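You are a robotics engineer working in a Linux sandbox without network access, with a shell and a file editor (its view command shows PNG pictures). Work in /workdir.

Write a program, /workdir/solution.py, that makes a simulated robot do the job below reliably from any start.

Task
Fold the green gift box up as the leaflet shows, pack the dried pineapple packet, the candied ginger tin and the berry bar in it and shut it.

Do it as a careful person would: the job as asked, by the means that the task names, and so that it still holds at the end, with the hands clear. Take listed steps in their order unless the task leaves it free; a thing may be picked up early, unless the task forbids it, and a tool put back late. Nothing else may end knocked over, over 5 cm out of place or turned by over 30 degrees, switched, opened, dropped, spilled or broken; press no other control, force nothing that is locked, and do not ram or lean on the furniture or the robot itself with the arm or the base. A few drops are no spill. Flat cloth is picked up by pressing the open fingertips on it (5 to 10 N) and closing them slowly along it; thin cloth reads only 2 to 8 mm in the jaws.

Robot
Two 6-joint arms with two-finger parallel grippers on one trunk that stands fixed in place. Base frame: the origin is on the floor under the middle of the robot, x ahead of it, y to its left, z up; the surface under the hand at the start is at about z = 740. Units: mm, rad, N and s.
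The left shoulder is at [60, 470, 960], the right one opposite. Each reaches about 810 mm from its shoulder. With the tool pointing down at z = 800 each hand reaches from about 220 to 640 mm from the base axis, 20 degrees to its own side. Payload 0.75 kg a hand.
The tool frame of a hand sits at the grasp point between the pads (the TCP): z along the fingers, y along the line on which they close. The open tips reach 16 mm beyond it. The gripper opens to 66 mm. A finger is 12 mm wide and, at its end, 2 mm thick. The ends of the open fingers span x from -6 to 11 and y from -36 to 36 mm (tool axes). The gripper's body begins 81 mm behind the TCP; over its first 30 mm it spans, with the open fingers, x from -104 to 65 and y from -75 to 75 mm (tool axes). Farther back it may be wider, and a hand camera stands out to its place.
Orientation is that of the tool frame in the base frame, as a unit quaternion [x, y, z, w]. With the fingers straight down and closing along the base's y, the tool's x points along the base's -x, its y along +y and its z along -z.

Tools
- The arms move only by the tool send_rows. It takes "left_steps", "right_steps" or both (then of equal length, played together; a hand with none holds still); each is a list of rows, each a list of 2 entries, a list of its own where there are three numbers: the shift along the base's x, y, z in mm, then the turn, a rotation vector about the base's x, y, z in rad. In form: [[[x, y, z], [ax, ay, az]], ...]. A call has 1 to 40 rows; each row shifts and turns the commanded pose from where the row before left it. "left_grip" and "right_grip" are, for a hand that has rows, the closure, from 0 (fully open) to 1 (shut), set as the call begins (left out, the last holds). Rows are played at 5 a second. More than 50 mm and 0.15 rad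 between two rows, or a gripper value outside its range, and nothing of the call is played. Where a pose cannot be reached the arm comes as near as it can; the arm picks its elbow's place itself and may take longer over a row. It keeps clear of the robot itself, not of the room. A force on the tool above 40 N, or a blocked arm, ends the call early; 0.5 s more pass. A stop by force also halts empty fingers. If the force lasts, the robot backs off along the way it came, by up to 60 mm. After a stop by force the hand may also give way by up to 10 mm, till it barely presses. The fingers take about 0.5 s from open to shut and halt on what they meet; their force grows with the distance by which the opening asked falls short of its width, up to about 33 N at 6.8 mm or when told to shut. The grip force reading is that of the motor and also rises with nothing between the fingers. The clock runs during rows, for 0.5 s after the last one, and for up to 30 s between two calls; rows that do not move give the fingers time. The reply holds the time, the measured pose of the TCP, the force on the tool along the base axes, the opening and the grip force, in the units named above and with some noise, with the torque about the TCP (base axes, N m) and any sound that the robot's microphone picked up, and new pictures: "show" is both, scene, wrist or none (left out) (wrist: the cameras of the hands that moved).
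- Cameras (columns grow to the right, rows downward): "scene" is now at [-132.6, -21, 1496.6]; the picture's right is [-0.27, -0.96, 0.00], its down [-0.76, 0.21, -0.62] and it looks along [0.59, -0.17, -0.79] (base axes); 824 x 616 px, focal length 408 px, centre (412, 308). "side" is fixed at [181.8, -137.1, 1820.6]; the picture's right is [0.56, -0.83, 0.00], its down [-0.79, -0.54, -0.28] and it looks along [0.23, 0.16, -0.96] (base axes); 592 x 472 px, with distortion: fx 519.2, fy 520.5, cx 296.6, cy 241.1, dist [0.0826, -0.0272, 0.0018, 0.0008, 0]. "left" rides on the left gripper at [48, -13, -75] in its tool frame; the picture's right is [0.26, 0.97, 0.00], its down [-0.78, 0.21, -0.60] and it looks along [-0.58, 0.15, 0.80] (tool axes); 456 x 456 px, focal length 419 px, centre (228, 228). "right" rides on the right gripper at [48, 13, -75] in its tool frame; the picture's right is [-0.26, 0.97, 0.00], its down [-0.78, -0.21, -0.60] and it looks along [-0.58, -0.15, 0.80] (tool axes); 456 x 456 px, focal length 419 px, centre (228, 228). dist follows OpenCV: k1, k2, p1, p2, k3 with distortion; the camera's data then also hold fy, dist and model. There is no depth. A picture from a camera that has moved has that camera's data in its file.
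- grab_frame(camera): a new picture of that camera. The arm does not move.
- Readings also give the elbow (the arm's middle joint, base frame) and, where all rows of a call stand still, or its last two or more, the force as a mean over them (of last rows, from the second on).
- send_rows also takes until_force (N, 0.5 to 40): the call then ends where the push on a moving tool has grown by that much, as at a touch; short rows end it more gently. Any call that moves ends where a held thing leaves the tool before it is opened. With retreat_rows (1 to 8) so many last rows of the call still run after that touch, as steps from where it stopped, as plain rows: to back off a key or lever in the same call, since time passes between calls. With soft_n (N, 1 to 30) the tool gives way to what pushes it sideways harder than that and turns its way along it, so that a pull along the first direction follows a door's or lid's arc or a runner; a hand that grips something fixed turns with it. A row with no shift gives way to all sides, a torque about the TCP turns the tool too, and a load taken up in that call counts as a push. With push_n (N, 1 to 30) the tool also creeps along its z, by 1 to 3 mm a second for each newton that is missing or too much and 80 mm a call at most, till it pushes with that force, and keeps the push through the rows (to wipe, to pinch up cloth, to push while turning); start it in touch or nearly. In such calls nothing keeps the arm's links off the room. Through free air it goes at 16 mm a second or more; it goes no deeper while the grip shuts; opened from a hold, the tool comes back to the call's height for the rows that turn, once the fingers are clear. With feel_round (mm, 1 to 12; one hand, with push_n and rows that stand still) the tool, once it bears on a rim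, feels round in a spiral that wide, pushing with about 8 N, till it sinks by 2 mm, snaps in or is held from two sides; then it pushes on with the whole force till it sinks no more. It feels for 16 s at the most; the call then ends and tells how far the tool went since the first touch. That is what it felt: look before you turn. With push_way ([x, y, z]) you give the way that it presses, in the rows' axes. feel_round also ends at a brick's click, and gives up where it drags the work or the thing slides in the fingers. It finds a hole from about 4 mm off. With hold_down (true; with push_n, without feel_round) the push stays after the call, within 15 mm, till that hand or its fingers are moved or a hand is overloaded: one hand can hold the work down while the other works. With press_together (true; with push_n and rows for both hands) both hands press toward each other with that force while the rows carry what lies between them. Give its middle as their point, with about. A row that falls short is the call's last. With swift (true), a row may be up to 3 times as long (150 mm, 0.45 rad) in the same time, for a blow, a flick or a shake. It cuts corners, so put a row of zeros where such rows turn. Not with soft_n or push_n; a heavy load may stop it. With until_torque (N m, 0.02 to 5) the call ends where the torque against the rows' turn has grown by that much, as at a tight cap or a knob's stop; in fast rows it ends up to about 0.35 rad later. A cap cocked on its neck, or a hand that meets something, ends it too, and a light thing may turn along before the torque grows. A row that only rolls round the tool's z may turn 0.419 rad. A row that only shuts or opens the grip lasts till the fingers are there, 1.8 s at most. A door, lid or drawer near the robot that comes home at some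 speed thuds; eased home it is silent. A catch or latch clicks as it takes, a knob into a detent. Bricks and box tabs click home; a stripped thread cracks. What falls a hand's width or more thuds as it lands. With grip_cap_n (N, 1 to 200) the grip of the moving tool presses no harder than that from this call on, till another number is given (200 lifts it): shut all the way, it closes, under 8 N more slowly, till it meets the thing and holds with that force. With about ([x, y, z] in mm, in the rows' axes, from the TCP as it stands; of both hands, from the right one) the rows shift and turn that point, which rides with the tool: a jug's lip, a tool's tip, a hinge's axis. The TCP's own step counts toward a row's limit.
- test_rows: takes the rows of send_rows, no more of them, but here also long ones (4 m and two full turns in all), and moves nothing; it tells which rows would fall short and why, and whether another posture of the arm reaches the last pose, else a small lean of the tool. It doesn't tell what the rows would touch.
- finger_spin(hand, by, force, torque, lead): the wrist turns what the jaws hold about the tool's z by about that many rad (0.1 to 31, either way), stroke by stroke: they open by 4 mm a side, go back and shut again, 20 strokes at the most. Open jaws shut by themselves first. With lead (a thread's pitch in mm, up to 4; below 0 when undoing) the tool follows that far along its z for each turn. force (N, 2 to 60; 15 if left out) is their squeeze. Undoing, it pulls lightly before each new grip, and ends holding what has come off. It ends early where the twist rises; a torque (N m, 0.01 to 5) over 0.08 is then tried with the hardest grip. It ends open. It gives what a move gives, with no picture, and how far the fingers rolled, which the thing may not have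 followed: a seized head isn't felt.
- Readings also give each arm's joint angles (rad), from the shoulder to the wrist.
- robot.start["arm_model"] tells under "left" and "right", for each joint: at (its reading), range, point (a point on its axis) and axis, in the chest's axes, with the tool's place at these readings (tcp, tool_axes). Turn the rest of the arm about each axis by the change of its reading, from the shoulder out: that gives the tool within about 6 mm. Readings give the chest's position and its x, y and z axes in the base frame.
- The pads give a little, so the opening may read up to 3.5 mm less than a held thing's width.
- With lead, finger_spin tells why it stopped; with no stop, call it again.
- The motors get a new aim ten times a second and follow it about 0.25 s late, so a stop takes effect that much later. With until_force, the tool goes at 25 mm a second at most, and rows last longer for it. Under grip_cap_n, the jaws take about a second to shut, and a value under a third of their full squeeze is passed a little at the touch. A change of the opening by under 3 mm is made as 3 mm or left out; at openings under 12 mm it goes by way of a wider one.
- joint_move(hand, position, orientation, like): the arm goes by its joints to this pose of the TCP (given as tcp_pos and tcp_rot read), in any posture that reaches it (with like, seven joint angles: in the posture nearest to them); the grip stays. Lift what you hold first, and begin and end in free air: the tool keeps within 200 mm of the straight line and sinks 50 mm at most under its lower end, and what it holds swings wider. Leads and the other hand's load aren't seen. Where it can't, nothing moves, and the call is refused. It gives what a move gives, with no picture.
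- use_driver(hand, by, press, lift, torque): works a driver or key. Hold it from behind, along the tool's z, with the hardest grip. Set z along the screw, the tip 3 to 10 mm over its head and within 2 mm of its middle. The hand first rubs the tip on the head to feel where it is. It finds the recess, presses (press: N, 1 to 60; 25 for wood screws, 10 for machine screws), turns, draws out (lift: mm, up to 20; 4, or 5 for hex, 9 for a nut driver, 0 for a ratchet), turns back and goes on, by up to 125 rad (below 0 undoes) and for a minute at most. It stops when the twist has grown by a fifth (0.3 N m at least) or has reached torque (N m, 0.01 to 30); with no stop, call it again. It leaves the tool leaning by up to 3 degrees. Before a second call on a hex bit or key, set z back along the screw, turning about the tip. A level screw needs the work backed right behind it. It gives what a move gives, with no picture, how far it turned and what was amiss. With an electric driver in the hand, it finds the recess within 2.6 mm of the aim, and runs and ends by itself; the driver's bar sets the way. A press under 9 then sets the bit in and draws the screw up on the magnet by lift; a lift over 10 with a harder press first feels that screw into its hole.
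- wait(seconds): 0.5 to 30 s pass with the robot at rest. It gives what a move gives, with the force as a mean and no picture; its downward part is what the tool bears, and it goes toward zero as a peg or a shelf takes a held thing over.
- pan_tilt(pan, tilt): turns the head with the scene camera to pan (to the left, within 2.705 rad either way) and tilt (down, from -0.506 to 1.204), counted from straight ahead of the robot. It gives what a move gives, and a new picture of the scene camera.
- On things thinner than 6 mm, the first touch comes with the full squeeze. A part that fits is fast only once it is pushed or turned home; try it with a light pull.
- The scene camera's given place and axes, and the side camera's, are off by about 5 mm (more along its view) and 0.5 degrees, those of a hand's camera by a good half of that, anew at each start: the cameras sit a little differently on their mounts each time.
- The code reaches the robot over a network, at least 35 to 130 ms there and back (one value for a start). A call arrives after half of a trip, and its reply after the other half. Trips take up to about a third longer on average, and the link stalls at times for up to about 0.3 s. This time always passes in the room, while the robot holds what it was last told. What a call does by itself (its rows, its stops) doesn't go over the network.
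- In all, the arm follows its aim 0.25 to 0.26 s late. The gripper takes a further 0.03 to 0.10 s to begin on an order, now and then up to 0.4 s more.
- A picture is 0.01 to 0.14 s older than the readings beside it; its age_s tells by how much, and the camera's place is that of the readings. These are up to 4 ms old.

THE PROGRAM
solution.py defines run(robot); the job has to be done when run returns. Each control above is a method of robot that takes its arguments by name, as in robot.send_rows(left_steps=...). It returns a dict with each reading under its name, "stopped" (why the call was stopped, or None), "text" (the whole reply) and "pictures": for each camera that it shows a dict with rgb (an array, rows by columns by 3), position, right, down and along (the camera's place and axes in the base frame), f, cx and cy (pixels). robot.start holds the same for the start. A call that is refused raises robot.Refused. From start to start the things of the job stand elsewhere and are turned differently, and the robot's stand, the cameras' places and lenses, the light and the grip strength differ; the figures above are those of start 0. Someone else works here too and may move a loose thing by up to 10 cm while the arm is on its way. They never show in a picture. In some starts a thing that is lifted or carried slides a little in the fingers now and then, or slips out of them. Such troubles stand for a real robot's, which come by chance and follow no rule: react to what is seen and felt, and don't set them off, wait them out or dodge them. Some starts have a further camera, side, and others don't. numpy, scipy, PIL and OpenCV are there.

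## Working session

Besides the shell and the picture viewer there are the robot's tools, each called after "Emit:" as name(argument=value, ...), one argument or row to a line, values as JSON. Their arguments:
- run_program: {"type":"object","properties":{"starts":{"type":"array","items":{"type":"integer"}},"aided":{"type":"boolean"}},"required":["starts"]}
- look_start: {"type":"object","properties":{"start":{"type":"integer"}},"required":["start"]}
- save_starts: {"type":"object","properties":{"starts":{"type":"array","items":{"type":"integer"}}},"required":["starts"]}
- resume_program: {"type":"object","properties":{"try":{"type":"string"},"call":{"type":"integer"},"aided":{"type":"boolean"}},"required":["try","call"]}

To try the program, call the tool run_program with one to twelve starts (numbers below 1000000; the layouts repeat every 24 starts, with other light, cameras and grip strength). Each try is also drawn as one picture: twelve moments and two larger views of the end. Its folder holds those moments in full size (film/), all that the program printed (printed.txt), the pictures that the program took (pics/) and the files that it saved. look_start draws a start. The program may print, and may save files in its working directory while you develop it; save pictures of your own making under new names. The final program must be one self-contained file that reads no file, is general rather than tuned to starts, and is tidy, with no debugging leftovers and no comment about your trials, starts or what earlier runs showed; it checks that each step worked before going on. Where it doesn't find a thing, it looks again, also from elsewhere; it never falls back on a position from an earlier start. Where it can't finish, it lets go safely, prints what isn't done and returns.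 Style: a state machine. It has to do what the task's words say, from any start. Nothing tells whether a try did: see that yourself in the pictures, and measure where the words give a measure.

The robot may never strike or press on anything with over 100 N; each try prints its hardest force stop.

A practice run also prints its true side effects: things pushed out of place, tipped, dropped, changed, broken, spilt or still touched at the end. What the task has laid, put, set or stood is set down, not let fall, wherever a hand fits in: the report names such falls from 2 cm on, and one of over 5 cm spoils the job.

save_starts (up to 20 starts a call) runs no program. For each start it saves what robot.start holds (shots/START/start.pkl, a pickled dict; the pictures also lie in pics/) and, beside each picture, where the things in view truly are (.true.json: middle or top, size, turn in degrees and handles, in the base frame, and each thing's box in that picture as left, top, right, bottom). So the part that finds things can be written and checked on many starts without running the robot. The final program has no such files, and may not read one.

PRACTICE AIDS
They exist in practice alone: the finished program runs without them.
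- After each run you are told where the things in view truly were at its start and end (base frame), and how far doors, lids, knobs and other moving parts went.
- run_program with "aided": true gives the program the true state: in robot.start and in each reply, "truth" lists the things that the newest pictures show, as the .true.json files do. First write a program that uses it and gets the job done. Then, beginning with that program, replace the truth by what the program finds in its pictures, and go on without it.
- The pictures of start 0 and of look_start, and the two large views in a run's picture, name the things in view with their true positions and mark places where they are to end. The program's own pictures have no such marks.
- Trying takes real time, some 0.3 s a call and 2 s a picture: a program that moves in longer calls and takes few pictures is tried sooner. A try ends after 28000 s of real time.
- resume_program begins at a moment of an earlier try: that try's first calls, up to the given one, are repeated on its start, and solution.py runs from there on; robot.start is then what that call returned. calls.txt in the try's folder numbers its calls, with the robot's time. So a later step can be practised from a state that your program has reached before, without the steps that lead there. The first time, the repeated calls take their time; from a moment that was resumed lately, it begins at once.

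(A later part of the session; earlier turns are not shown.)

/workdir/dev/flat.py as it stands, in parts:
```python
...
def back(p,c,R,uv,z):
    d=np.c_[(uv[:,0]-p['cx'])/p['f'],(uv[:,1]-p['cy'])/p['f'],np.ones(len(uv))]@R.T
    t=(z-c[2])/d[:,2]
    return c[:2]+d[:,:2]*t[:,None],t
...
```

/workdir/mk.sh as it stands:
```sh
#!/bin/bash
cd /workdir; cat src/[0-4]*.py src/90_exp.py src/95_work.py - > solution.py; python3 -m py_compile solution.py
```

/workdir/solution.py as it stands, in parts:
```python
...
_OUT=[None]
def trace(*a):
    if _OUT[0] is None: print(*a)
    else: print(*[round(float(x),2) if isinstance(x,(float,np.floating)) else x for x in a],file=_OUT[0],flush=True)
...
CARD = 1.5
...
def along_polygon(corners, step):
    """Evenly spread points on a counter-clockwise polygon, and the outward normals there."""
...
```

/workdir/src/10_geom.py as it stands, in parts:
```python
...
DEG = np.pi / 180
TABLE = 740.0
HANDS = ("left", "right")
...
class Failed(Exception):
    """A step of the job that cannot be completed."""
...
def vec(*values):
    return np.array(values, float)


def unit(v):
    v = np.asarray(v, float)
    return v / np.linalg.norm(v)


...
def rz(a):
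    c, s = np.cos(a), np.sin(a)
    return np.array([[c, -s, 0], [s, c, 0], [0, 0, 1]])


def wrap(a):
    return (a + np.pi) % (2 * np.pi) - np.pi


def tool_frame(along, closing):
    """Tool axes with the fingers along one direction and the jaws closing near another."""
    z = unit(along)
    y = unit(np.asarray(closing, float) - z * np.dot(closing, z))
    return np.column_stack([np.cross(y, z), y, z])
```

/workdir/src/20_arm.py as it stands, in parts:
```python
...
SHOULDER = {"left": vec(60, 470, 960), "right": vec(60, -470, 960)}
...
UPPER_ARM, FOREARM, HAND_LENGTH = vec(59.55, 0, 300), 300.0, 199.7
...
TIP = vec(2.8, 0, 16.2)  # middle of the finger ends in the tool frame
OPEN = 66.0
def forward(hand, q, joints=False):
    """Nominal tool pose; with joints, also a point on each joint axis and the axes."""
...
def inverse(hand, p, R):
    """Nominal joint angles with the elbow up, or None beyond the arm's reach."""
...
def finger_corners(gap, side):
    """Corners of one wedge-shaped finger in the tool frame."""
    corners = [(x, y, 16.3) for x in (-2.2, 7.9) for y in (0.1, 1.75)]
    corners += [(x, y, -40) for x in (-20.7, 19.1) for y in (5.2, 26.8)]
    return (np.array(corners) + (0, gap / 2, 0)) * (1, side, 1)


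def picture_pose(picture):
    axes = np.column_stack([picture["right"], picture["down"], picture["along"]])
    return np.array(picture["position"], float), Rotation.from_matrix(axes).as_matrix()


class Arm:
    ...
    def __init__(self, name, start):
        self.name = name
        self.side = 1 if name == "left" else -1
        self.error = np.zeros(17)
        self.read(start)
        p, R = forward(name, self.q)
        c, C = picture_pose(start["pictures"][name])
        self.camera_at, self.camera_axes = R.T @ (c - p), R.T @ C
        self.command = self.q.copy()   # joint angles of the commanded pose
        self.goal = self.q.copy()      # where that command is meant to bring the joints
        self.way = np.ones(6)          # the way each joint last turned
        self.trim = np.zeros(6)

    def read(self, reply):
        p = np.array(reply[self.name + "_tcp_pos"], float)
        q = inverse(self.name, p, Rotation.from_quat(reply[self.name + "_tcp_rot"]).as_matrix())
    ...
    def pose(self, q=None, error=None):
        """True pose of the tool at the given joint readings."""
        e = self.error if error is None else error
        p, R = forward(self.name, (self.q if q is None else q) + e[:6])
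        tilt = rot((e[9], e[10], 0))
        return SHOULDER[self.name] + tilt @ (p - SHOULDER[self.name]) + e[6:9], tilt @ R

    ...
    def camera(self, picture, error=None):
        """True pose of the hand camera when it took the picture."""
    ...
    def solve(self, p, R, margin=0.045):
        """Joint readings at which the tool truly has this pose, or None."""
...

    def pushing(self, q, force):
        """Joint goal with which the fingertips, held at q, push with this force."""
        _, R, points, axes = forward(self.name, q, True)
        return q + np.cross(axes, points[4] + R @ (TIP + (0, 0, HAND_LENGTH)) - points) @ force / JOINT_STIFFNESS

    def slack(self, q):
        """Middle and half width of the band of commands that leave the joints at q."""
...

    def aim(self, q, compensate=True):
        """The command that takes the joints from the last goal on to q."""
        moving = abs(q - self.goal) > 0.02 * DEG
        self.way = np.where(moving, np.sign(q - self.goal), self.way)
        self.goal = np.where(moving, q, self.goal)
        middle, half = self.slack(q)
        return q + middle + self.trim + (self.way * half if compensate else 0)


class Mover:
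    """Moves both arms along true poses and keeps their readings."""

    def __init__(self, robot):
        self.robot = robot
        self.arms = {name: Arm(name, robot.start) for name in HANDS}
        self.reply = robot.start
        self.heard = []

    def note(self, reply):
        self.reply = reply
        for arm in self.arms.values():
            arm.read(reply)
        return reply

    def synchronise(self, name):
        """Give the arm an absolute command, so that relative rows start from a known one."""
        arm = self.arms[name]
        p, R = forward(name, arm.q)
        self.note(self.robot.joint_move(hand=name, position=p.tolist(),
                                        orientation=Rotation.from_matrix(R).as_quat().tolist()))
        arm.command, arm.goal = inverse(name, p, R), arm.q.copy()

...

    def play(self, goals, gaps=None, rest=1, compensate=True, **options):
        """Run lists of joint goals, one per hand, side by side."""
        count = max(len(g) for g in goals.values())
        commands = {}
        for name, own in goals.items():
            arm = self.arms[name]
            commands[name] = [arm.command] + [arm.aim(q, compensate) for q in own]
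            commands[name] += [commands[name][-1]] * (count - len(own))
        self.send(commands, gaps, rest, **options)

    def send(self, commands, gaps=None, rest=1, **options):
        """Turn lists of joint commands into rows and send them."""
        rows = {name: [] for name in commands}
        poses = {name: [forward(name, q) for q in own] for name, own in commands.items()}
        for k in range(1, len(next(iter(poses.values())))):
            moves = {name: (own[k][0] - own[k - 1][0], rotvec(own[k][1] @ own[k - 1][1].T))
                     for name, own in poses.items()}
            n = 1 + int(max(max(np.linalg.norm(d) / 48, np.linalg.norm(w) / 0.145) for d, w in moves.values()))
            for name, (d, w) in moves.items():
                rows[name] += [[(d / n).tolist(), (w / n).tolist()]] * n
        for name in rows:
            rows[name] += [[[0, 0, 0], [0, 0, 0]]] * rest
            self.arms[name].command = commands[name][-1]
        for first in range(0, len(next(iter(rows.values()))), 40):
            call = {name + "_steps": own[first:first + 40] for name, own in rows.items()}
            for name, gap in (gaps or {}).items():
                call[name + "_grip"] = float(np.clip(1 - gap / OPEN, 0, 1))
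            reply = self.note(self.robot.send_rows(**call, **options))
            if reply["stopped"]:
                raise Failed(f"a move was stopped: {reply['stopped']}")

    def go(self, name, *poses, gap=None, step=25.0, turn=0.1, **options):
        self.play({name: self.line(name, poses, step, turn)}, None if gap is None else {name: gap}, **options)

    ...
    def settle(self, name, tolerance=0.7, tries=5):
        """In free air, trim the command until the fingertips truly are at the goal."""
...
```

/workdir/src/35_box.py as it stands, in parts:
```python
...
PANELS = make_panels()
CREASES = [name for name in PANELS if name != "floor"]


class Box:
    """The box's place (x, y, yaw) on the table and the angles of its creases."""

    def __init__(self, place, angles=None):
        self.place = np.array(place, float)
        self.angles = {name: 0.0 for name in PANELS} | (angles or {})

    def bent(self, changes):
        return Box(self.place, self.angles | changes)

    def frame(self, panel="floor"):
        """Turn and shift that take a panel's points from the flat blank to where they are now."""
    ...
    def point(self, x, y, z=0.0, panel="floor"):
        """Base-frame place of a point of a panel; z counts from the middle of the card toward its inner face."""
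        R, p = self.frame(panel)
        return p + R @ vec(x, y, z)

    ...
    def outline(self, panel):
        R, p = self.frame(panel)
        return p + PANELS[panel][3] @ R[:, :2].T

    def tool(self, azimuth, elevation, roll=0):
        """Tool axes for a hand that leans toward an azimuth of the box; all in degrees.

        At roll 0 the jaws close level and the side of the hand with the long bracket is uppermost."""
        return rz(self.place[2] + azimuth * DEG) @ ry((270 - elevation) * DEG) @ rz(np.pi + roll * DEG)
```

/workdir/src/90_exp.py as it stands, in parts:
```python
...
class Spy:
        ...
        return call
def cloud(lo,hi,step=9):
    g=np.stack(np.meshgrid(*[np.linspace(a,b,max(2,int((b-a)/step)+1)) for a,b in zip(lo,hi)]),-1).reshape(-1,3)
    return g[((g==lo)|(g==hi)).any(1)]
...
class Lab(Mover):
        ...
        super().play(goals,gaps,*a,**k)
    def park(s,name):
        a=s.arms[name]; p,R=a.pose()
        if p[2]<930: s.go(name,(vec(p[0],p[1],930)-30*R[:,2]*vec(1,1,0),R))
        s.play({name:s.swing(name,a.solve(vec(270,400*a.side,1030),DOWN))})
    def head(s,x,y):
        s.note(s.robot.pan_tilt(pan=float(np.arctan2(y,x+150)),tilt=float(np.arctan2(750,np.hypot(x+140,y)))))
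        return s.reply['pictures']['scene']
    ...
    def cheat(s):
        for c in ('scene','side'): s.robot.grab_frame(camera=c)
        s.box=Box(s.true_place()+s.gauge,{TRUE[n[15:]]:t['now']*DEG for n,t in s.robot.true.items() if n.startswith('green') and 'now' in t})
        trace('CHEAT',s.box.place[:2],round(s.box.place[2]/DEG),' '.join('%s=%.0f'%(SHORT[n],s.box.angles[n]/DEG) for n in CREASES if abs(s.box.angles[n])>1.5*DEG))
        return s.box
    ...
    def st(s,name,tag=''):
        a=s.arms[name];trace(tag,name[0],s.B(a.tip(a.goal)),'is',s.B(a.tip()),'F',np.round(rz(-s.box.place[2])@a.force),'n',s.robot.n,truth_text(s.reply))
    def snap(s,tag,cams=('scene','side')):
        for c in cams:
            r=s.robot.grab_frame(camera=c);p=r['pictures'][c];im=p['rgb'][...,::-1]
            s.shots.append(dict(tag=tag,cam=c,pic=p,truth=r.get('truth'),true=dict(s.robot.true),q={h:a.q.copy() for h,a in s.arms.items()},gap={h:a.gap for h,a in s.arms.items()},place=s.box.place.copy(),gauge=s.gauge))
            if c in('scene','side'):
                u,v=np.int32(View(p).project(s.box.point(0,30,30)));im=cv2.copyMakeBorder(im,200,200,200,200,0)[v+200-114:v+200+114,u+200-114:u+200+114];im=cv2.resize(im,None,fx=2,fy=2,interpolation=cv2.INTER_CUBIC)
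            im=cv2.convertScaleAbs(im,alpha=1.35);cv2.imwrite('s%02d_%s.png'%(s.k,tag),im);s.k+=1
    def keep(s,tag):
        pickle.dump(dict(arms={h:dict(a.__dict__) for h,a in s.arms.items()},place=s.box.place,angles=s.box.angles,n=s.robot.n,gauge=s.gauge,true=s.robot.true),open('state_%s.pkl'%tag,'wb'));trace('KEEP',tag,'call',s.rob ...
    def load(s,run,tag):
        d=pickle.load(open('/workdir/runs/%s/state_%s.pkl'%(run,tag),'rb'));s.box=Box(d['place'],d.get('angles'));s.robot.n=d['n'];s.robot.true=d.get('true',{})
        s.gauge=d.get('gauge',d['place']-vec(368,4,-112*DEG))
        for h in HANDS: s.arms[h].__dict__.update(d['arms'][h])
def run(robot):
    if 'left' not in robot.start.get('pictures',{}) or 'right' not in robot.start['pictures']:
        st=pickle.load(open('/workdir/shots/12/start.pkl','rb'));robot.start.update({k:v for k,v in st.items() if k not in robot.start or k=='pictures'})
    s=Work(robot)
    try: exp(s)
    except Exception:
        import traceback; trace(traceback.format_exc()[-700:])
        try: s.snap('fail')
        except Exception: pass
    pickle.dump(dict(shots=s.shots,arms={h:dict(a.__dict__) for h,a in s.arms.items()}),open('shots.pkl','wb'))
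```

View /workdir/v/b.png

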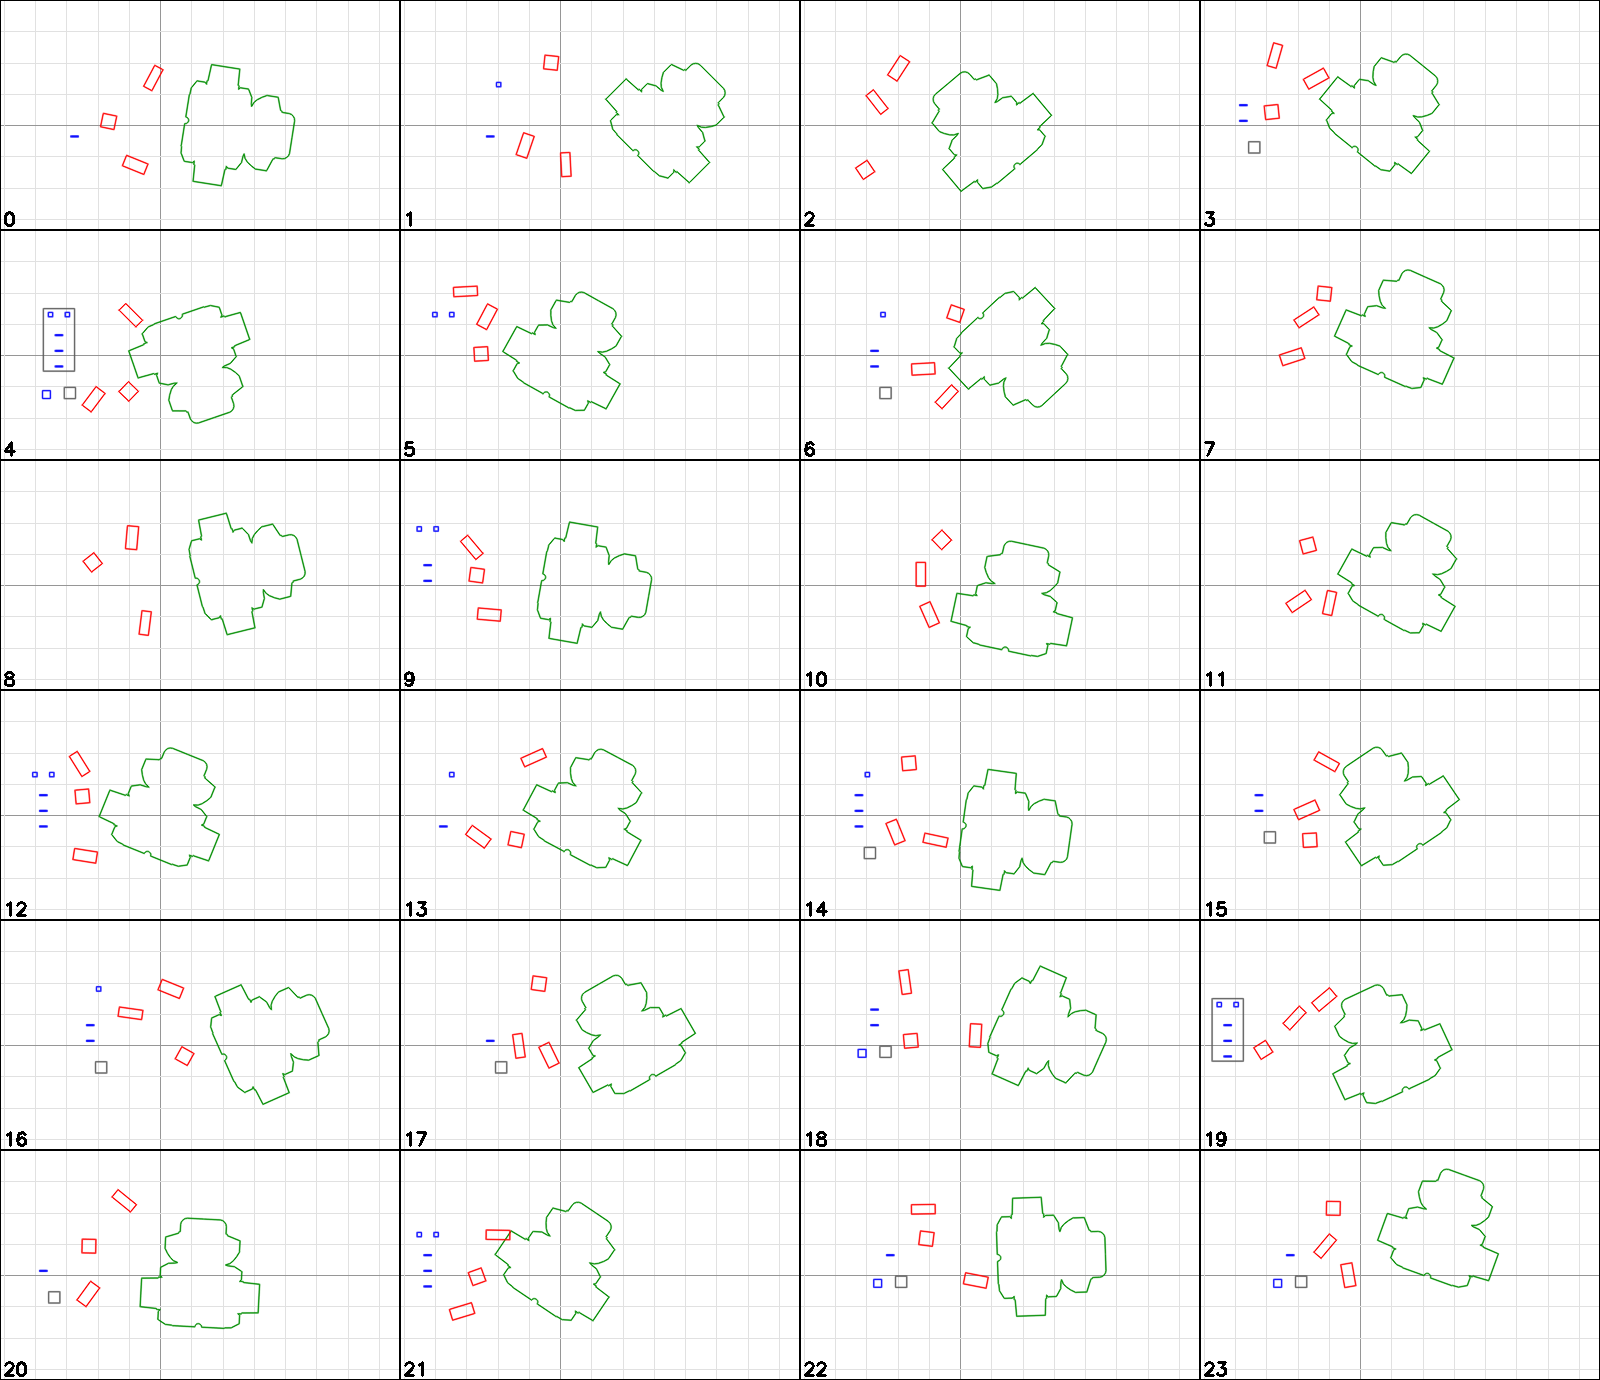

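```bash
cd /workdir; cat lay.py; cat mp.py; ls runs; ls runs/021*; python3 -c "
import pickle
s=pickle.load(open('shots/12/start.pkl','rb'));print([k for k in s]);print(s['text'][:1500] if 'text' in s else '')"
```

```text
import json,glob,numpy as np,cv2
exec(open('src/10_geom.py').read()+open('src/20_arm.py').read()+open('src/30_flat.py').read())
tiles=[]
for k in range(24):
    T={}
    for f in glob.glob(f'shots/{k}/pics/*.true.json'):
        for t in json.load(open(f))['things']:
            if 'centre' in t and 'size' in t: T[(t['name'],tuple(t['centre']))]=t
    im=np.full((230,400,3),255,np.uint8);P=lambda p:np.int32(np.round(np.c_[160-np.array(p)[:,1]/3.2,250-np.array(p)[:,0]/3.2]*16))
    for g in range(-700,800,100):
        cv2.polylines(im,[P([(0,g),(900,g)])],0,(225,225,225) if g else (150,150,150),1,8,4);cv2.polylines(im,[P([(g,-900),(g,900)])],0,(225,225,225) if g!=400 else (150,150,150),1,8,4)
    for (n,c),t in T.items():
        pl=np.r_[c[:2],t['yaw']*DEG];a,b=t['size'][:2]
        sh=OUTLINE if n=='green gift box' else np.array([(1,1),(-1,1),(-1,-1),(1,-1)])*(a/2,b/2)
        col=(0,140,0) if n=='green gift box' else (0,0,255) if n.split()[0] in('dried','candied','berry') else (255,0,0) if t['foot_top_z'][1]>790 else (90,90,90)
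        cv2.polylines(im,[P(to_table(sh,pl))],1,col,1,cv2.LINE_AA,4)
    cv2.putText(im,str(k),(3,225),0,.6,(0,0,0),2);cv2.rectangle(im,(0,0),(399,229),(0,0,0));tiles.append(im)
cv2.imwrite('v/b.png',np.vstack([np.hstack(tiles[i:i+4]) for i in range(0,24,4)]))
import sys,cv2,numpy as np
# mp.py out cols scale rot files...
out=sys.argv[1];cols=int(sys.argv[2]);sc=float(sys.argv[3]);rot=int(sys.argv[4])
ims=[]
for f in sys.argv[5:]:
    im=cv2.imread(f)
    if rot: im=im[::-1,::-1].copy()
    im=cv2.resize(im,None,fx=sc,fy=sc,interpolation=cv2.INTER_CUBIC if sc>1 else cv2.INTER_AREA)
    cv2.putText(im,f.split('/')[-1][:-4],(5,18),0,0.6,(0,255,255),2)
    ims.append(im)
H=max(i.shape[0] for i in ims);W=max(i.shape[1] for i in ims)
ims=[cv2.copyMakeBorder(i,0,H-i.shape[0],0,W-i.shape[1],0) for i in ims]
while len(ims)%cols: ims.append(np.zeros_like(ims[0]))
cv2.imwrite(out,np.vstack([np.hstack(ims[i:i+cols]) for i in range(0,len(ims),cols)]))
003_start0
004_start0
005_start3
005_start7
006_start7
007_start12
008_start12
009_start12
010_start12
011_start12
012_start12
013_start12
014_start12
015_start12
016_start12
017_start12
018_start12
019_start12
020_start12
021_start12
calls.txt
film
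film.png
out.txt
pics
printed.txt
shots.pkl
solution.py
state_end.pkl
['stopped', 'text', 'time_s', 'left_tcp_pos', 'left_tcp_rot', 'left_ft_force', 'left_torque', 'left_finger_gap', 'left_finger_force', 'left_joint angles', 'left_elbow', 'right_tcp_pos', 'right_tcp_rot', 'right_ft_force', 'right_torque', 'right_finger_gap', 'right_finger_force', 'right_joint angles', 'right_elbow', 'chest position', 'chest axes', 'head pan, tilt', 'pictures', 'arm_model']
time_s: 0.0
left_tcp_pos: [435.9, 340.7, 1061.1]
left_tcp_rot: [0.001, 1.0, 0.003, -0.007]
left_ft_force: [1.1, -0.7, -0.2]
left_torque: [-0.01, -0.03, -0.02]
left_finger_gap: 66.0
left_finger_force: 0.0
left_joint angles: [0.332, 0.14, 0.0, 1.389, 0.0, 1.627, 0.328]
left_elbow: [155.0, 437.0, 1249.1]
right_tcp_pos: [349.7, -42.4, 1021.2]
right_tcp_rot: [-0.002, 1.0, -0.007, -0.004]
right_ft_force: [-0.6, 0.3, 0.3]
right_torque: [-0.03, 0.01, 0.01]
right_finger_gap: 66.0
right_finger_force: 0.2
right_joint angles: [0.976, 0.63, 0.0, 0.761, 0.0, 1.768, 0.97]
right_elbow: [185.8, -284.0, 1167.0]
chest position: [-0.2, -0.0, 960.1]
chest axes: [[1.0, 0.0, 0.0], [0.0, 1.0, 0.0], [0.0, 0.0, 1.0]]
head pan, tilt: [0.49, 0.998]
```

```bash
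cd /workdir; for r in 018 019 020 021; do echo == $r; sed -n '/^def exp/,$p' runs/${r}_start12/solution.py | cut -c1-220 | head -32; done
```

```text
== 018
def exp(s):
    s.load('017_start12','end')
    L,R='left','right'
    a=s.arms[R]
    s.robot.grab_frame(camera='scene'); s.cheat()
    def P(th,r=22,xh=140.9,zh=.75):
        u=vec(np.cos(th*DEG),0,np.sin(th*DEG));n=vec(-u[2],0,u[0])
        return s.T(vec(xh,20,zh)+r*u,-u,n)
    p,Rr=a.pose()
    s.go(R,(p+s.D(30,0,0),Rr),(p+s.D(50,0,40),Rr));s.go(R,P(44,70),gap=24);s.settle(R);s.go(R,P(44));s.grip(R,0);s.st(R,'pinch')
    prev=44
    for th in (70,90,105,120,135,145):
        s.go(R,*[P(t) for t in np.linspace(prev,th,6)[1:]]);s.st(R,'to %d'%th)
        prev=max(44,th-42)
        s.go(R,*[P(t) for t in np.linspace(th,prev,6)[1:]]);s.grip(R,36);s.st(R,'    free');s.grip(R,0)
    s.snap('d',('side','scene'))
    s.keep('end')
== 019
def exp(s):
    s.load('017_start12','end')
    L,R='left','right'
    a=s.arms[R]
    s.robot.grab_frame(camera='scene'); s.cheat()
    ar=(-0.7,0,-0.7);c=(-1,0,0)
    def P(th,r=40,xh=140.9,zh=.75):
        u=vec(np.cos(th*DEG),0,np.sin(th*DEG));n=vec(-u[2],0,u[0])
        return s.T(vec(xh,0,zh)+r*u-2.5*n,ar,c)
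    p,Rr=a.pose()
    s.go(R,(p+s.D(30,0,0),Rr))
    # better hold
    al=(0.7,0,-0.7)
    p,Rr=s.arms[L].pose();s.go(L,(p+(0,0,15),Rr),s.T((0,0,25),al,(0,1,0)),gap=OPEN);s.go(L,s.T((0,0,8),al,(0,1,0)))
    s.push(L,s.T((0,0,4.5),al,(0,1,0)),(3,2,-15)); s.st(L,'hold')
    s.keep('hold')
    s.go(R,P(20))
    for th,w in ((90,0),(90,25),(120,0),(140,0),(160,0),(175,0),(180,10)):
        s.go(R,*[P(t) for t in np.arange(20,th+1,10)],P(th));s.st(R,'to %d'%th)
        if w: s.note(s.robot.wait(seconds=w));s.st(R,'waited')
        s.go(R,*[P(t) for t in np.arange(th,19,-10)],P(20));s.st(R,'    free')
    s.note(s.robot.wait(seconds=20));s.st(R,'waited')
    s.snap('d',('side','scene'))
    s.keep('end')
== 020
def exp(s):
    s.load('019_start12','end')
    L,R='left','right'
    a=s.arms[R]
    s.robot.grab_frame(camera='scene'); s.cheat()
    ar=(-0.3,0,-0.95);c=(0,1,0)
    if abs(a.solve(*s.T((140,0,60),ar,c))[5]-a.q[5])>2: c=(0,-1,0)
    def P(th,r=40,xh=140.9,zh=1.5):
        u=vec(np.cos(th*DEG),0,np.sin(th*DEG));n=vec(-u[2],0,u[0])
        return s.T(vec(xh,0,zh)+r*u+5*n,ar,c)
    p,Rr=a.pose()
    s.go(R,(p+s.D(20,0,10),Rr),(p+s.D(30,0,70),Rr));s.reach(R,s.T((180,0,75),ar,c));s.go(R,s.T((112,0,65),ar,c),P(125))
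    for th,w in ((80,0),(60,0),(40,0),(20,0),(0,0),(0,15)):
        s.go(R,*[P(t) for t in np.arange(120,th-1,-10)],P(th));s.st(R,'to %d'%th)
        if w: s.note(s.robot.wait(seconds=w));s.st(R,'waited')
        s.go(R,*[P(t) for t in np.arange(th,121,10)],P(120));s.st(R,'    free')
    s.note(s.robot.wait(seconds=20));s.st(R,'waited')
    s.keep('end')
== 021
def exp(s):
    s.load('020_start12','end')
    L,R='left','right'
    a=s.arms[R]
    s.robot.grab_frame(camera='scene'); s.cheat()
    ar=(-0.7,0,-0.7);c=(-1,0,0)
    def P(th,r=40,xh=140.9,zh=.75):
        u=vec(np.cos(th*DEG),0,np.sin(th*DEG));n=vec(-u[2],0,u[0])
        return s.T(vec(xh,0,zh)+r*u-2.5*n,ar,c)
    p,Rr=a.pose()
    s.go(R,(p+s.D(60,0,20),Rr));s.reach(R,s.T((200,0,40),ar,c));s.go(R,s.T((200,0,5),ar,c),P(15,42))
    for th,w in ((60,0),(105,0),(105,30),(175,0),(175,5),(175,10),(175,30),(175,30),(175,30)):
        s.go(R,*[P(t) for t in np.arange(20,th+1,10)],P(th));s.st(R,'to %d'%th)
        if w: s.note(s.robot.wait(seconds=w));s.st(R,'waited %d'%w)
        s.go(R,*[P(t) for t in np.arange(th,19,-10)],P(20));s.st(R,'    free')
    for k in range(2): s.note(s.robot.wait(seconds=30));s.st(R,'waited')
    s.keep('end')
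```

```bash
cd /workdir; for r in 015 016 017; do echo == $r; sed -n '/^def exp/,$p' runs/${r}_start12/solution.py | cut -c1-240 | head -24; cut -c1-150 runs/${r}_start12/out.txt | head -16; done
```

```text
== 015
def exp(s):
    s.load('007_start12','cal')
    L,R='left','right'
    s.head(380,-30)
    al=(0.45,0,-0.9)
    s.reach(L,s.T((-30,0,40),al,(0,1,0)),gap=0); s.go(L,s.T((-30,0,8),al,(0,1,0))); s.settle(L)
    s.push(L,s.T((-30,0,3.5),al,(0,1,0)),(0,0,0)); s.st(L,'touch')
    s.push(L,s.T((-30,0,3.5),al,(0,1,0)),(1.5,1.5,-10)); s.st(L,'hold')
    s.keep('hold')
    ar=(-0.7,0,-0.7)
    c=(-1,0,0)
    s.reach(R,s.T((194,25,30),ar,c),gap=0); s.go(R,s.T((194,25,3),ar,c)); s.settle(R); s.st(R,'above')
    def rows(d,n,**k):
        s.note(s.robot.send_rows(right_steps=[[s.D(*d).tolist(),[0,0,0]]]*n,**k)); s.st(R,'rows')
    rows((0,0,0),6,push_n=2,push_way=[0,0,-1]); trace(s.reply['text'])
    for _ in range(5): rows((-.5,0,0),6,push_n=2,push_way=[0,0,-1])
    for _ in range(8): rows((-.1,0,.7),3)
    s.snap('b',('side','scene'))
touch left goal [-29.96  -0.03   3.5 ] is [-29.05  -0.15   4.38] F [-0.65 -3.4   0.3 ] gap 0.0 n 34 B=0 F=0 Lid=-0 box[368.0, 4.0, 741.0] yaw-112.0 ti
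hold left goal [-34.39  -7.36  -9.42] is [-29.15   0.12   3.77] F [ 0.76  1.83 14.5 ] gap 0.0 n 35 B=0 F=0 Lid=-0 box[368.0, 4.0, 741.0] yaw-112.0 til
KEEP hold call 35
above right goal [194.  25.   3.] is [194.12  24.4    3.3 ] F [ 0.74  0.3  -1.7 ] gap 0.0 n 38 B=0 F=0 box[368.0, 4.0, 741.0] yaw-112.0 tilt0 lBE=0 lF
rows right goal [194.  25.   3.] is [192.22  25.77   4.43] F [ 0.93 -0.16  1.8 ] gap 0.0 n 39 B=0 F=0 box[368.0, 4.0, 741.0] yaw-112.0 tilt0 lBE=0 lFE
time_s: 114.1
left_tcp_pos: [376.5, 35.1, 754.4]
left_tcp_rot: [0.846, 0.493, -0.155, 0.133]
left_ft_force: [0.8, -0.3, 14.1]
left_mean force: [0.49, 0.25, 14.01]
left_torque: [0.01, 0.07, 0.06]
left_finger_gap: 0.0
left_finger_force: 24.1
left_joint angles: [0.81, 0.819, 0.0, 1.41, 0.522, 0.787, -1.627]
left_elbow: [239.0, 281.9, 1121.0]
right_tcp_pos: [316.6, -201.4, 754.3]
== 016
def exp(s):
    s.load('015_start12','hold',54)
    L,R='left','right'
    a=s.arms[R]
    def rows(d,n=1,**k):
        s.note(s.robot.send_rows(right_steps=[[(s.D(*d)/n).tolist(),[0,0,0]]]*n+[[[0,0,0],[0,0,0]]],**k)); s.st(R,'rows')
    s.st(R)
    s.robot.grab_frame(camera='scene')
    rows((-6,0,10),3);rows((-10,0,5),3);rows((-10,0,-5),3);rows((-10,0,-5),3);rows((-10,0,0),3);rows((-10,0,10),3);
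    s.snap('a',('side','scene'))
    rows((60,0,0),5);s.note(s.robot.wait(seconds=5));s.st(R,'wait')
    s.snap('b',('side','scene'))
    rows((-60,0,0),5);rows((-10,0,0),3);rows((-10,0,0),3);rows((-10,0,0),3)
    s.snap('c',('side','scene'))
    rows((90,0,0),5);s.note(s.robot.wait(seconds=5));s.st(R,'wait')
    s.snap('d',('side','scene'))
 r [423.6  59.  273.8] is [183.6  31.6  13.1] F [ 9.  1. -1.] g 0.0 n 54 rI=8 rT=6 ~369,6,741/-111/0
rows r [423.6  59.  273.8] is [179.3  31.5  24.2] F [10.  1.  1.] g 0.0 n 56 rI=16 rT=12 ~369,6,741/-111/0
rows r [423.6  59.  273.8] is [166.2  33.3  35.4] F [13. -1.  9.] g 0.0 n 57 rI=44 rT=2 ~372,9,741/-111/0
rows r [423.6  59.  273.8] is [141.9  33.4  47.5] F [ 6. -1. 18.] g 0.0 n 58 rI=80 rT=-1 ~372,10,741/-111/0
rows r [423.6  59.  273.8] is [138.9  26.4  29.7] F [ 1. -0.  2.] g 0.0 n 59 rI=41 rT=-1 ~372,10,741/-111/0
rows r [423.6  59.  273.8] is [128.2  27.8  29.1] F [ 2. -1.  1.] g 0.0 n 60 rI=41 rT=-1 ~372,10,741/-111/0
rows r [423.6  59.  273.8] is [122.2  24.9  29.3] F [ 0. -1. -2.] g 0.0 n 61 rI=41 rT=-1 ~372,10,741/-111/0
snap a rI=41 rT=-1 ~372,10,741/-111/0
rows r [423.6  59.  273.8] is [176.8  24.1  33.7] F [-2.  1. -3.] g 0.0 n 64 rI=41 rT=-1 ~372,10,741/-111/0
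wait r [423.6  59.  273.8] is [177.2  24.1  34.2] F [-1.  0. -2.] g 0.0 n 65 rI=41 rT=-1 ~372,9,741/-111/0
snap b rI=41 rT=-1 ~372,9,741/-111/0
rows r [423.6  59.  273.8] is [120.   26.3  39.6] F [ 2. -1.  1.] g 0.0 n 68 rI=41 rT=-1 ~372,9,741/-111/0
rows r [423.6  59.  273.8] is [108.8  27.1  39.3] F [ 3. -1.  1.] g 0.0 n 69 rI=41 rT=-1 ~372,9,741/-111/0
rows r [423.6  59.  273.8] is [98.7 27.3 39.3] F [ 3. -0.  0.] g 0.0 n 70 rI=41 rT=-1 ~372,9,741/-111/0
rows r [423.6  59.  273.8] is [89.  27.4 38.8] F [ 2. -1.  1.] g 0.0 n 71 rI=41 rT=-1 ~372,9,741/-111/0
snap c rI=41 rT=-1 ~372,9,741/-111/0
== 017
def exp(s):
    s.load('015_start12','hold',77)
    L,R='left','right'
    a=s.arms[R]
    s.robot.grab_frame(camera='scene')
    s.note(s.robot.wait(seconds=.5))
    s.synchronise(R); s.st(R,'sync')
    s.place[:2]+=(4,5); s.place[2]+=1*DEG
    ar=(-0.85,0,-0.53);c=(-1,0,0)
    ar=(-0.77,0,-0.64)
    P=lambda x,z: s.T((x,20,z),ar,c)
    s.go(R,P(200,34),P(200,8),step=12);s.st(R)
    for x,z in ((150,10),(140,15),(130,15),(120,15),(110,15),(100,15)):
        s.go(R,P(x,z),step=6);s.st(R,'in')
        s.go(R,P(x+45,z),step=10,rest=4);s.st(R,'    out')
    s.snap('d',('side','scene'))
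    s.keep('end')
sync r [175.9  25.9  33.3] is [175.9  25.9  33.3] F [-1. -0.  1.] g 0.0 n 80 rI=41 rT=-1 ~372,9,741/-111/0
 r [200.  20.   8.] is [201.5  19.    7.1] F [ 0. -1.  3.] g 0.0 n 81 rI=41 rT=-1 ~372,9,741/-111/0
in r [150.  20.  10.] is [151.3  20.5   8.8] F [ 2. -1.  2.] g 0.0 n 82 rI=52 rO=2 rT=3 ~372,9,741/-111/0
    out r [195.  20.  10.] is [194.8  20.6   9.5] F [-2.  1. -3.] g 0.0 n 83 rI=41 rO=1 rT=1 ~372,9,741/-111/0
in r [140.  20.  15.] is [144.   20.8  11.2] F [ 4. -1.  2.] g 0.0 n 84 rI=66 rO=3 rT=6 ~372,9,741/-111/0
    out r [185.  20.  15.] is [184.   20.4  14. ] F [-1.  1. -2.] g 0.0 n 85 rI=41 rO=1 rT=1 ~372,9,741/-111/0
in r [130.  20.  15.] is [139.2  22.3   9.3] F [12. -2.  3.] g 0.0 n 86 rI=51 rO=11 rT=3 ~372,9,741/-111/0
    out r [175.  20.  15.] is [174.7  20.8  14.2] F [-0.  0. -3.] g 0.0 n 87 rI=41 rO=1 rT=1 ~372,9,741/-111/0
in r [120.  20.  15.] is [133.5  28.1   5.7] F [14. -1.  4.] g 0.0 n 88 rI=53 rO=9 rT=5 ~376,12,741/-109/0
    out r [165.  20.  15.] is [164.6  19.8  14.5] F [-1.  1. -2.] g 0.0 n 89 rI=41 rO=1 rT=1 ~377,13,741/-109/0
in r [110.  20.  15.] is [125.8  29.9   4.2] F [17. -0.  3.] g 0.0 n 90 rI=54 rO=7 rT=6 ~383,19,741/-108/0
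    out r [155.  20.  15.] is [154.6  19.   14.5] F [-1.  1. -3.] g 0.0 n 91 rI=41 rO=1 rT=1 ~383,19,741/-108/0
in r [100.  20.  15.] is [118.7  31.2   3.7] F [19.  1.  4.] g 0.0 n 92 rI=55 rO=7 rT=6 ~389,24,741/-106/0
    out r [145.  20.  15.] is [145.6  19.   13.7] F [-2.  0. -3.] g 0.0 n 93 rI=41 rO=2 rT=1 ~389,24,741/-106/0
snap d rI=41 rO=2 rT=1 ~389,24,741/-106/0
KEEP end call 95
```

```bash
cd /workdir; python3 - <<'E'
import re
p='src/20_arm.py';s=open(p).read()
s=s.replace('''        self.command = self.q.copy()   # joint angles of the commanded pose
        self.goal = self.q.copy()      # where that command is meant to bring the joints
        self.way = np.ones(6)          # the way each joint last turned
        self.trim = np.zeros(6)
''','''        self.command = self.q.copy()   # joint angles of the commanded pose
        self.goal = self.q.copy()      # where that command is meant to bring the joints
        self.load = np.zeros(3)        # the force with which the fingertips are meant to push there
        self.strained = self.q.copy()  # the goal plus the give of the joints under that force
        self.way = np.ones(6)          # the way each joint last turned
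        self.trim = np.zeros(6)
''')
a=s.index('    def aim(self');b=s.index('class Mover')
s=s[:a]+'''    def aim(self, q):
        """The command that takes the joints from the last goal on to q."""
        strained = self.pushing(q, self.load)
        moving = abs(strained - self.strained) > 0.02 * DEG
        self.way = np.where(moving, np.sign(strained - self.strained), self.way)
        self.goal, self.strained = q, np.where(moving, strained, self.strained)
        middle, half = self.slack(q)
        return strained + middle + self.trim + self.way * half

    def rebase(self):
        """Count the coming rows from where the arm is, whatever it was last told."""
        self.load, self.strained = np.zeros(3), self.q.copy()
        self.command = self.aim(self.q.copy())


'''+s[b:]
s=s.replace("arm.command, arm.goal = inverse(name, p, R), arm.q.copy()","arm.rebase()\n        arm.command = inverse(name, p, R)")
s=s.replace("rest=1, compensate=True, **options","rest=1, **options").replace("arm.aim(q, compensate)","arm.aim(q)")
open(p,'w').write(s)
p='src/90_exp.py';s=open(p).read()
a=s.index('def cloud(lo');b=s.index('    def park(s,name)')
s=s[:a]+'''class Lab(Planner):
    def __init__(s,robot):
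        _OUT[0]=open('out.txt','w'); super().__init__(Spy(robot)); s.k=0; s.shots=[]; s.gauge=None; s.watch=True
    def play(s,goals,gaps=None,*a,**k):
        if s.watch and s.box is not None:
            for h,g in goals.items():
                o=s.arms[OTHER[h]];A=s.arms[h];gap=(gaps or {}).get(h,A.gap)
                w={'hands':min(min(A.clearance(q,gap,o.surface())) for q in g),'fixed':min(A.headroom(q) for q in g),'box':min(A.clearance(q,gap,s.box.surface())[0] for q in g[::2])}
                w={n:round(x) for n,x in w.items() if x<12}
                if w: trace('   NEAR',s.robot.n+1,h,w)
        super().play(goals,gaps,*a,**k)
'''+s[b:]
s=s.replace("        for h in HANDS: s.arms[h].__dict__.update(d['arms'][h])","        for h in HANDS: s.arms[h].__dict__.update({'strained':d['arms'][h]['goal']}|d['arms'][h])")
open(p,'w').write(s)
p='src/35_box.py';s=open(p).read()
s=s.replace('''CREASES = [name for name in PANELS if name != "floor"]
''','''CREASES = [name for name in PANELS if name != "floor"]


def spread_over(outline, step=7.0):
    """Points all over a flat outline."""
    grid = np.mgrid[-200:200:step, -110:250:step].reshape(2, -1).T
    inside = [point for point in grid if cv2.pointPolygonTest(np.float32(outline), tuple(point), False) > 0]
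    return np.vstack(inside + [along_polygon(outline, step / 2)[0]])


PANEL_POINTS = {name: spread_over(panel[3]) for name, panel in PANELS.items()}
''')
s=s.replace('''    def tool(self''','''    def surface(self, panels=PANELS):
        frames = {name: self.frame(name) for name in panels}
        return np.vstack([p + PANEL_POINTS[name] @ R[:, :2].T for name, (R, p) in frames.items()])

    def tool(self''')
open(p,'w').write(s)
p='src/20_arm.py';s=open(p).read()
s=s.replace('''def picture_pose(''','''def block_surface(low, high, step=10.0):
    """Points all over the faces of a block."""
    axes = [np.linspace(a, b, 2 + int((b - a) / step)) for a, b in zip(low, high)]
    grid = np.stack(np.meshgrid(*axes), -1).reshape(-1, 3)
    return grid[((grid == low) | (grid == high)).any(1)]


# The hand as blocks in the tool frame: rail, motor, long bracket, camera. A finger is a wedge.
HAND_BLOCKS = np.array([[(-35, -75, -111), (25, 75, -81)], [(-28, -32, -215), (28, 32, -111)],
                        [(-104, -23, -128), (-35, 23, -81)], [(25, -30, -111), (65, 30, -78)]], float)
HAND_SURFACE = np.vstack([block_surface(*block) for block in HAND_BLOCKS])
FINGER_SURFACE = np.vstack([finger_corners(0, 1)[:4] * (1 - t) + finger_corners(0, 1)[4:] * t
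                            for t in np.linspace(0, 1.7, 18)])
FINGER_FACES = np.unique(ConvexHull(FINGER_SURFACE).equations.round(3), axis=0)
FOREARM_RADIUS = 33.0


def at_tip(tip, R):
    """The tool pose that has the finger ends at this point."""
    return tip - R @ TIP, R


def picture_pose(''')
s=s.replace('''    def pushing(self''','''    def forearm(self, q):
        _, _, points, _ = forward(self.name, q, True)
        return points[2] + self.error[6:9], points[4] + self.error[6:9]

    def surface(self):
        """Points on the hand and forearm at the goal."""
        p, R = self.pose(self.goal)
        finger = FINGER_SURFACE + (0, self.gap / 2, 0)
        elbow, wrist = self.forearm(self.goal)
        across = tool_frame(wrist - elbow, (0.1, 0.1, 1))
        ring = FOREARM_RADIUS * np.array([across @ rz(a)[:, 0] for a in np.arange(12) * np.pi / 6])
        return np.vstack([np.vstack([HAND_SURFACE, finger, finger * (1, -1, 1)]) @ R.T + p]
                         + [elbow + (wrist - elbow) * t + ring for t in np.linspace(0, 1.1, 18)])

    def clearance(self, q, gap, points):
        """How far the hand with the forearm, and how far the fingers, stay from the points."""
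        p, R = self.pose(q)
        local = (points - p) @ R
        body = np.maximum(np.maximum(HAND_BLOCKS[:, None, 0] - local, local - HAND_BLOCKS[:, None, 1]), 0)
        elbow, wrist = self.forearm(q)
        along = np.clip((points - elbow) @ (wrist - elbow) / FOREARM ** 2, 0, 1)
        forearm = np.linalg.norm(points - elbow - np.outer(along, wrist - elbow), axis=1).min() - FOREARM_RADIUS
        local[:, 1] = abs(local[:, 1]) - gap / 2
        return (min(np.sqrt((body ** 2).sum(2).min()), forearm),
                (local @ FINGER_FACES[:, :3].T + FINGER_FACES[:, 3]).max(1).min())

    def headroom(self, q):
        """How far the hand's body stays from the table and from the robot's own platform."""
        p, R = self.pose(q)
        body = HAND_SURFACE @ R.T + p
        nominal = np.vstack([body, p + R @ TIP]) - self.error[6:9]
        return min(body[:, 2].min() - TABLE, np.maximum(nominal[:, 0] - 165, nominal[:, 2] - 842).min())

    def pushing(self''')
s=s.replace('''HANDS = ''','''HANDS = ''')
open(p,'w').write(s)
p='src/10_geom.py';s=open(p).read()
s=s.replace('''DOWN = ''','''OTHER = {"left": "right", "right": "left"}
UP = np.array([0.0, 0.0, 1.0])
DOWN = ''')
open(p,'w').write(s)
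E
cat > src/40_plan.py <<'E'


# ---------------------------------------------------------------- ways through free air

JOINT_STEP = vec(0.05, 0.05, 0.06, 0.12, 0.1, 0.13)


class Planner(Mover):
    """Takes a hand from place to place without touching the box, the things or the other arm."""

    def __init__(self, robot):
        super().__init__(robot)
        self.box = None
        self.others = np.zeros((0, 3))

    def obstacles(self, name):
        card = [] if self.box is None else [self.box.surface()]
        return np.vstack([self.arms[OTHER[name]].surface(), self.others] + card)

    def room(self, name, q, gap, points):
        arm = self.arms[name]
        return min(*arm.clearance(q, gap, points), arm.headroom(q), arm.tip(q)[2] - TABLE)

    def parked(self, name):
        return self.arms[name].solve(vec(270, 400 * self.arms[name].side, 1030), DOWN)

    def detours(self, name, q):
        """Joint angles near q, with the hand raised or drawn back."""
        arm = self.arms[name]
        p, R = arm.pose(q)
        home = unit((SHOULDER[name] - p) * (1, 1, 0))
        shifts = [way * length for way in (UP, -R[:, 2], unit(UP + home)) for length in (35, 80, 140, 210)]
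        return [q] + [near for near in (arm.solve(p + shift, R) for shift in shifts) if near is not None]

    def travel(self, name, target, gap=None, **options):
        """Swing to the joint angles by the shortest of some ways that keep clear of everything."""
        arm, points = self.arms[name], self.obstacles(name)
        widest = max(arm.gap, gap or 0)
        ends = [(arm.tip(q), self.room(name, q, widest, points)) for q in (arm.goal, target)]
        known = {}

        def free(a, b):
            key = a.tobytes(), b.tobytes()
            if key not in known:
                count = 1 + int(2.5 * max(abs(b - a) / JOINT_STEP))
                steps = (a + (b - a) * t for t in np.random.default_rng(0).permutation(np.linspace(0, 1, count + 1)))
                known[key] = all(self.room(name, q, widest, points) > min(
                    [20] + [room - 2 + 0.1 * np.linalg.norm(arm.tip(q) - tip) for tip, room in ends]) for q in steps)
            return known[key]

        ways = [[arm.goal, a] + middle + [b, target] for a in self.detours(name, arm.goal)
                for b in self.detours(name, target) for middle in ([], [self.parked(name)])]
        for way in sorted(ways, key=lambda way: np.linalg.norm(np.diff(way, axis=0) / JOINT_STEP, axis=1).sum()):
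            if all(free(way[k], way[k + 1]) for k in [0, -2] + list(range(1, len(way) - 2))):
                goals = [a + (b - a) * t for a, b in zip(way, way[1:])
                         for t in np.linspace(0, 1, 1 + int(np.ceil(max(abs(b - a) / JOINT_STEP))))[1:]]
                return self.play({name: goals + [target]}, None if gap is None else {name: gap}, **options)
        raise Failed(f"the {name} hand finds no free way to {np.round(arm.tip(target))}")

    def reach(self, name, tip, R, gap=None, **options):
        q = self.arms[name].solve(*at_tip(tip, R))
        if q is None:
            raise Failed(f"the {name} hand does not reach {np.round(tip)}")
        self.travel(name, q, gap, **options)

    def trace_tips(self, name, tips, R=None, **options):
        """Move the finger ends along straight lines, the hand turned as given or as it is."""
        R = self.arms[name].pose(self.arms[name].goal)[1] if R is None else R
        self.go(name, *[at_tip(tip, R) for tip in tips], **options)
E
cat > src/95_work.py <<'E'
L,R_='left','right'
class Work(Lab):
    def lowest(s,name,R,gap):
        f=FINGER_SURFACE[:4]+(0,gap/2,0)-TIP
        return -(np.vstack([f,f*(1,-1,1)])@R.T)[:,2].min()
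    def press(s,name,force,rest=2):
        a=s.arms[name];a.load=np.array(force,float);s.play({name:[a.goal]},rest=rest)
    def hold(s,name,point,R,gap=0,force=10):
        tip=point+UP*(s.lowest(name,R,gap)+CARD/2)
        s.reach(name,tip+UP*22,R,gap);s.trace_tips(name,[tip+UP*5]);s.settle(name,1.0)
        s.trace_tips(name,[tip],rest=0);s.press(name,-UP*force/2,0);s.press(name,-UP*force)
    def release(s,name,up=22):
        a=s.arms[name];s.press(name,(0,0,0),1);s.trace_tips(name,[a.tip(a.goal)+UP*up],step=12)
    def drag(s,place,name='right'):
        b=s.box;R=b.tool(0,90)
        for az in (0,180,90,-90):
            R=b.tool(az,90);turn=wrap(place[2]-b.place[2])
            path=[(np.r_[b.place[:2]+(place[:2]-b.place[:2])*t,TABLE+CARD],rz(turn*t)@R) for t in np.linspace(0,1,9)]
            Q=[s.arms[name].solve(*at_tip(*x)) for x in path]
            if all(q is not None for q in Q) and abs(np.diff(Q,axis=0)).max()<1: break
        s.hold(name,b.point(0,0),R,OPEN,8);s.st(name,'drag0')
        s.go(name,*[at_tip(*x) for x in path],step=10,turn=.06,rest=2);s.st(name,'drag1')
        s.release(name)
    def scrape(s,name,edge,inward,R,travel=15,before=5):
        a=s.arms[name];tip=np.r_[(edge-inward*before)[:2],TABLE+s.lowest(name,R,0)]
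        s.reach(name,tip+UP*22,R,0);s.trace_tips(name,[tip+UP*3]);s.settle(name);s.st(name,'above')
        rows=[[[0,0,0],[0,0,0]]]*6
        s.note(s.robot.send_rows(**{name+'_steps':rows},push_n=2,push_way=[0,0,-1]));s.st(name,'down')
        rows=[[(inward*.5).tolist(),[0,0,0]]]*int(travel*2)
        s.note(s.robot.send_rows(**{name+'_steps':rows},push_n=2,push_way=[0,0,-1]));s.st(name,'slid')
        a.rebase()
    def arc(s,panel,x,y,z,angles,**more):
        return [s.box.bent({panel:t*DEG}).point(x,y,z,panel) for t in angles]
E
./mk.sh <<'E'
def exp(s):
    s.load('007_start12','cal');s.head(400,-80);s.cheat()
    s.drag(vec(385,-80,-90*DEG));s.travel(R_,s.parked(R_));s.cheat();s.snap('drag')
    s.keep('drag')
E
cat > off.py <<'E'
# offline: nominal arms + box at the work pose
import pickle,sys
src=open('/workdir/solution.py').read().split('def exp(s)')[0];exec(src)
class Fake:
    start=pickle.load(open('/workdir/shots/12/start.pkl','rb'))
def world(cx=385,cy=-80,yaw=-90,**ang):
    s=Planner(Fake);s.box=Box(vec(cx,cy,yaw*DEG),{k.replace('_',' '):v*DEG for k,v in ang.items()})
    for h in HANDS: s.arms[h].goal=s.parked(h)
    return s
E
python3 - <<'E'
exec(open('off.py').read())
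s=world();a=s.arms['right'];P=s.obstacles('right');print(len(P),len(FINGER_FACES))
t=time.time()
for _ in range(100): s.room('right',a.goal,0,P)
print(time.time()-t)
E
```

```text
4743 6
0.1896960735321045
```

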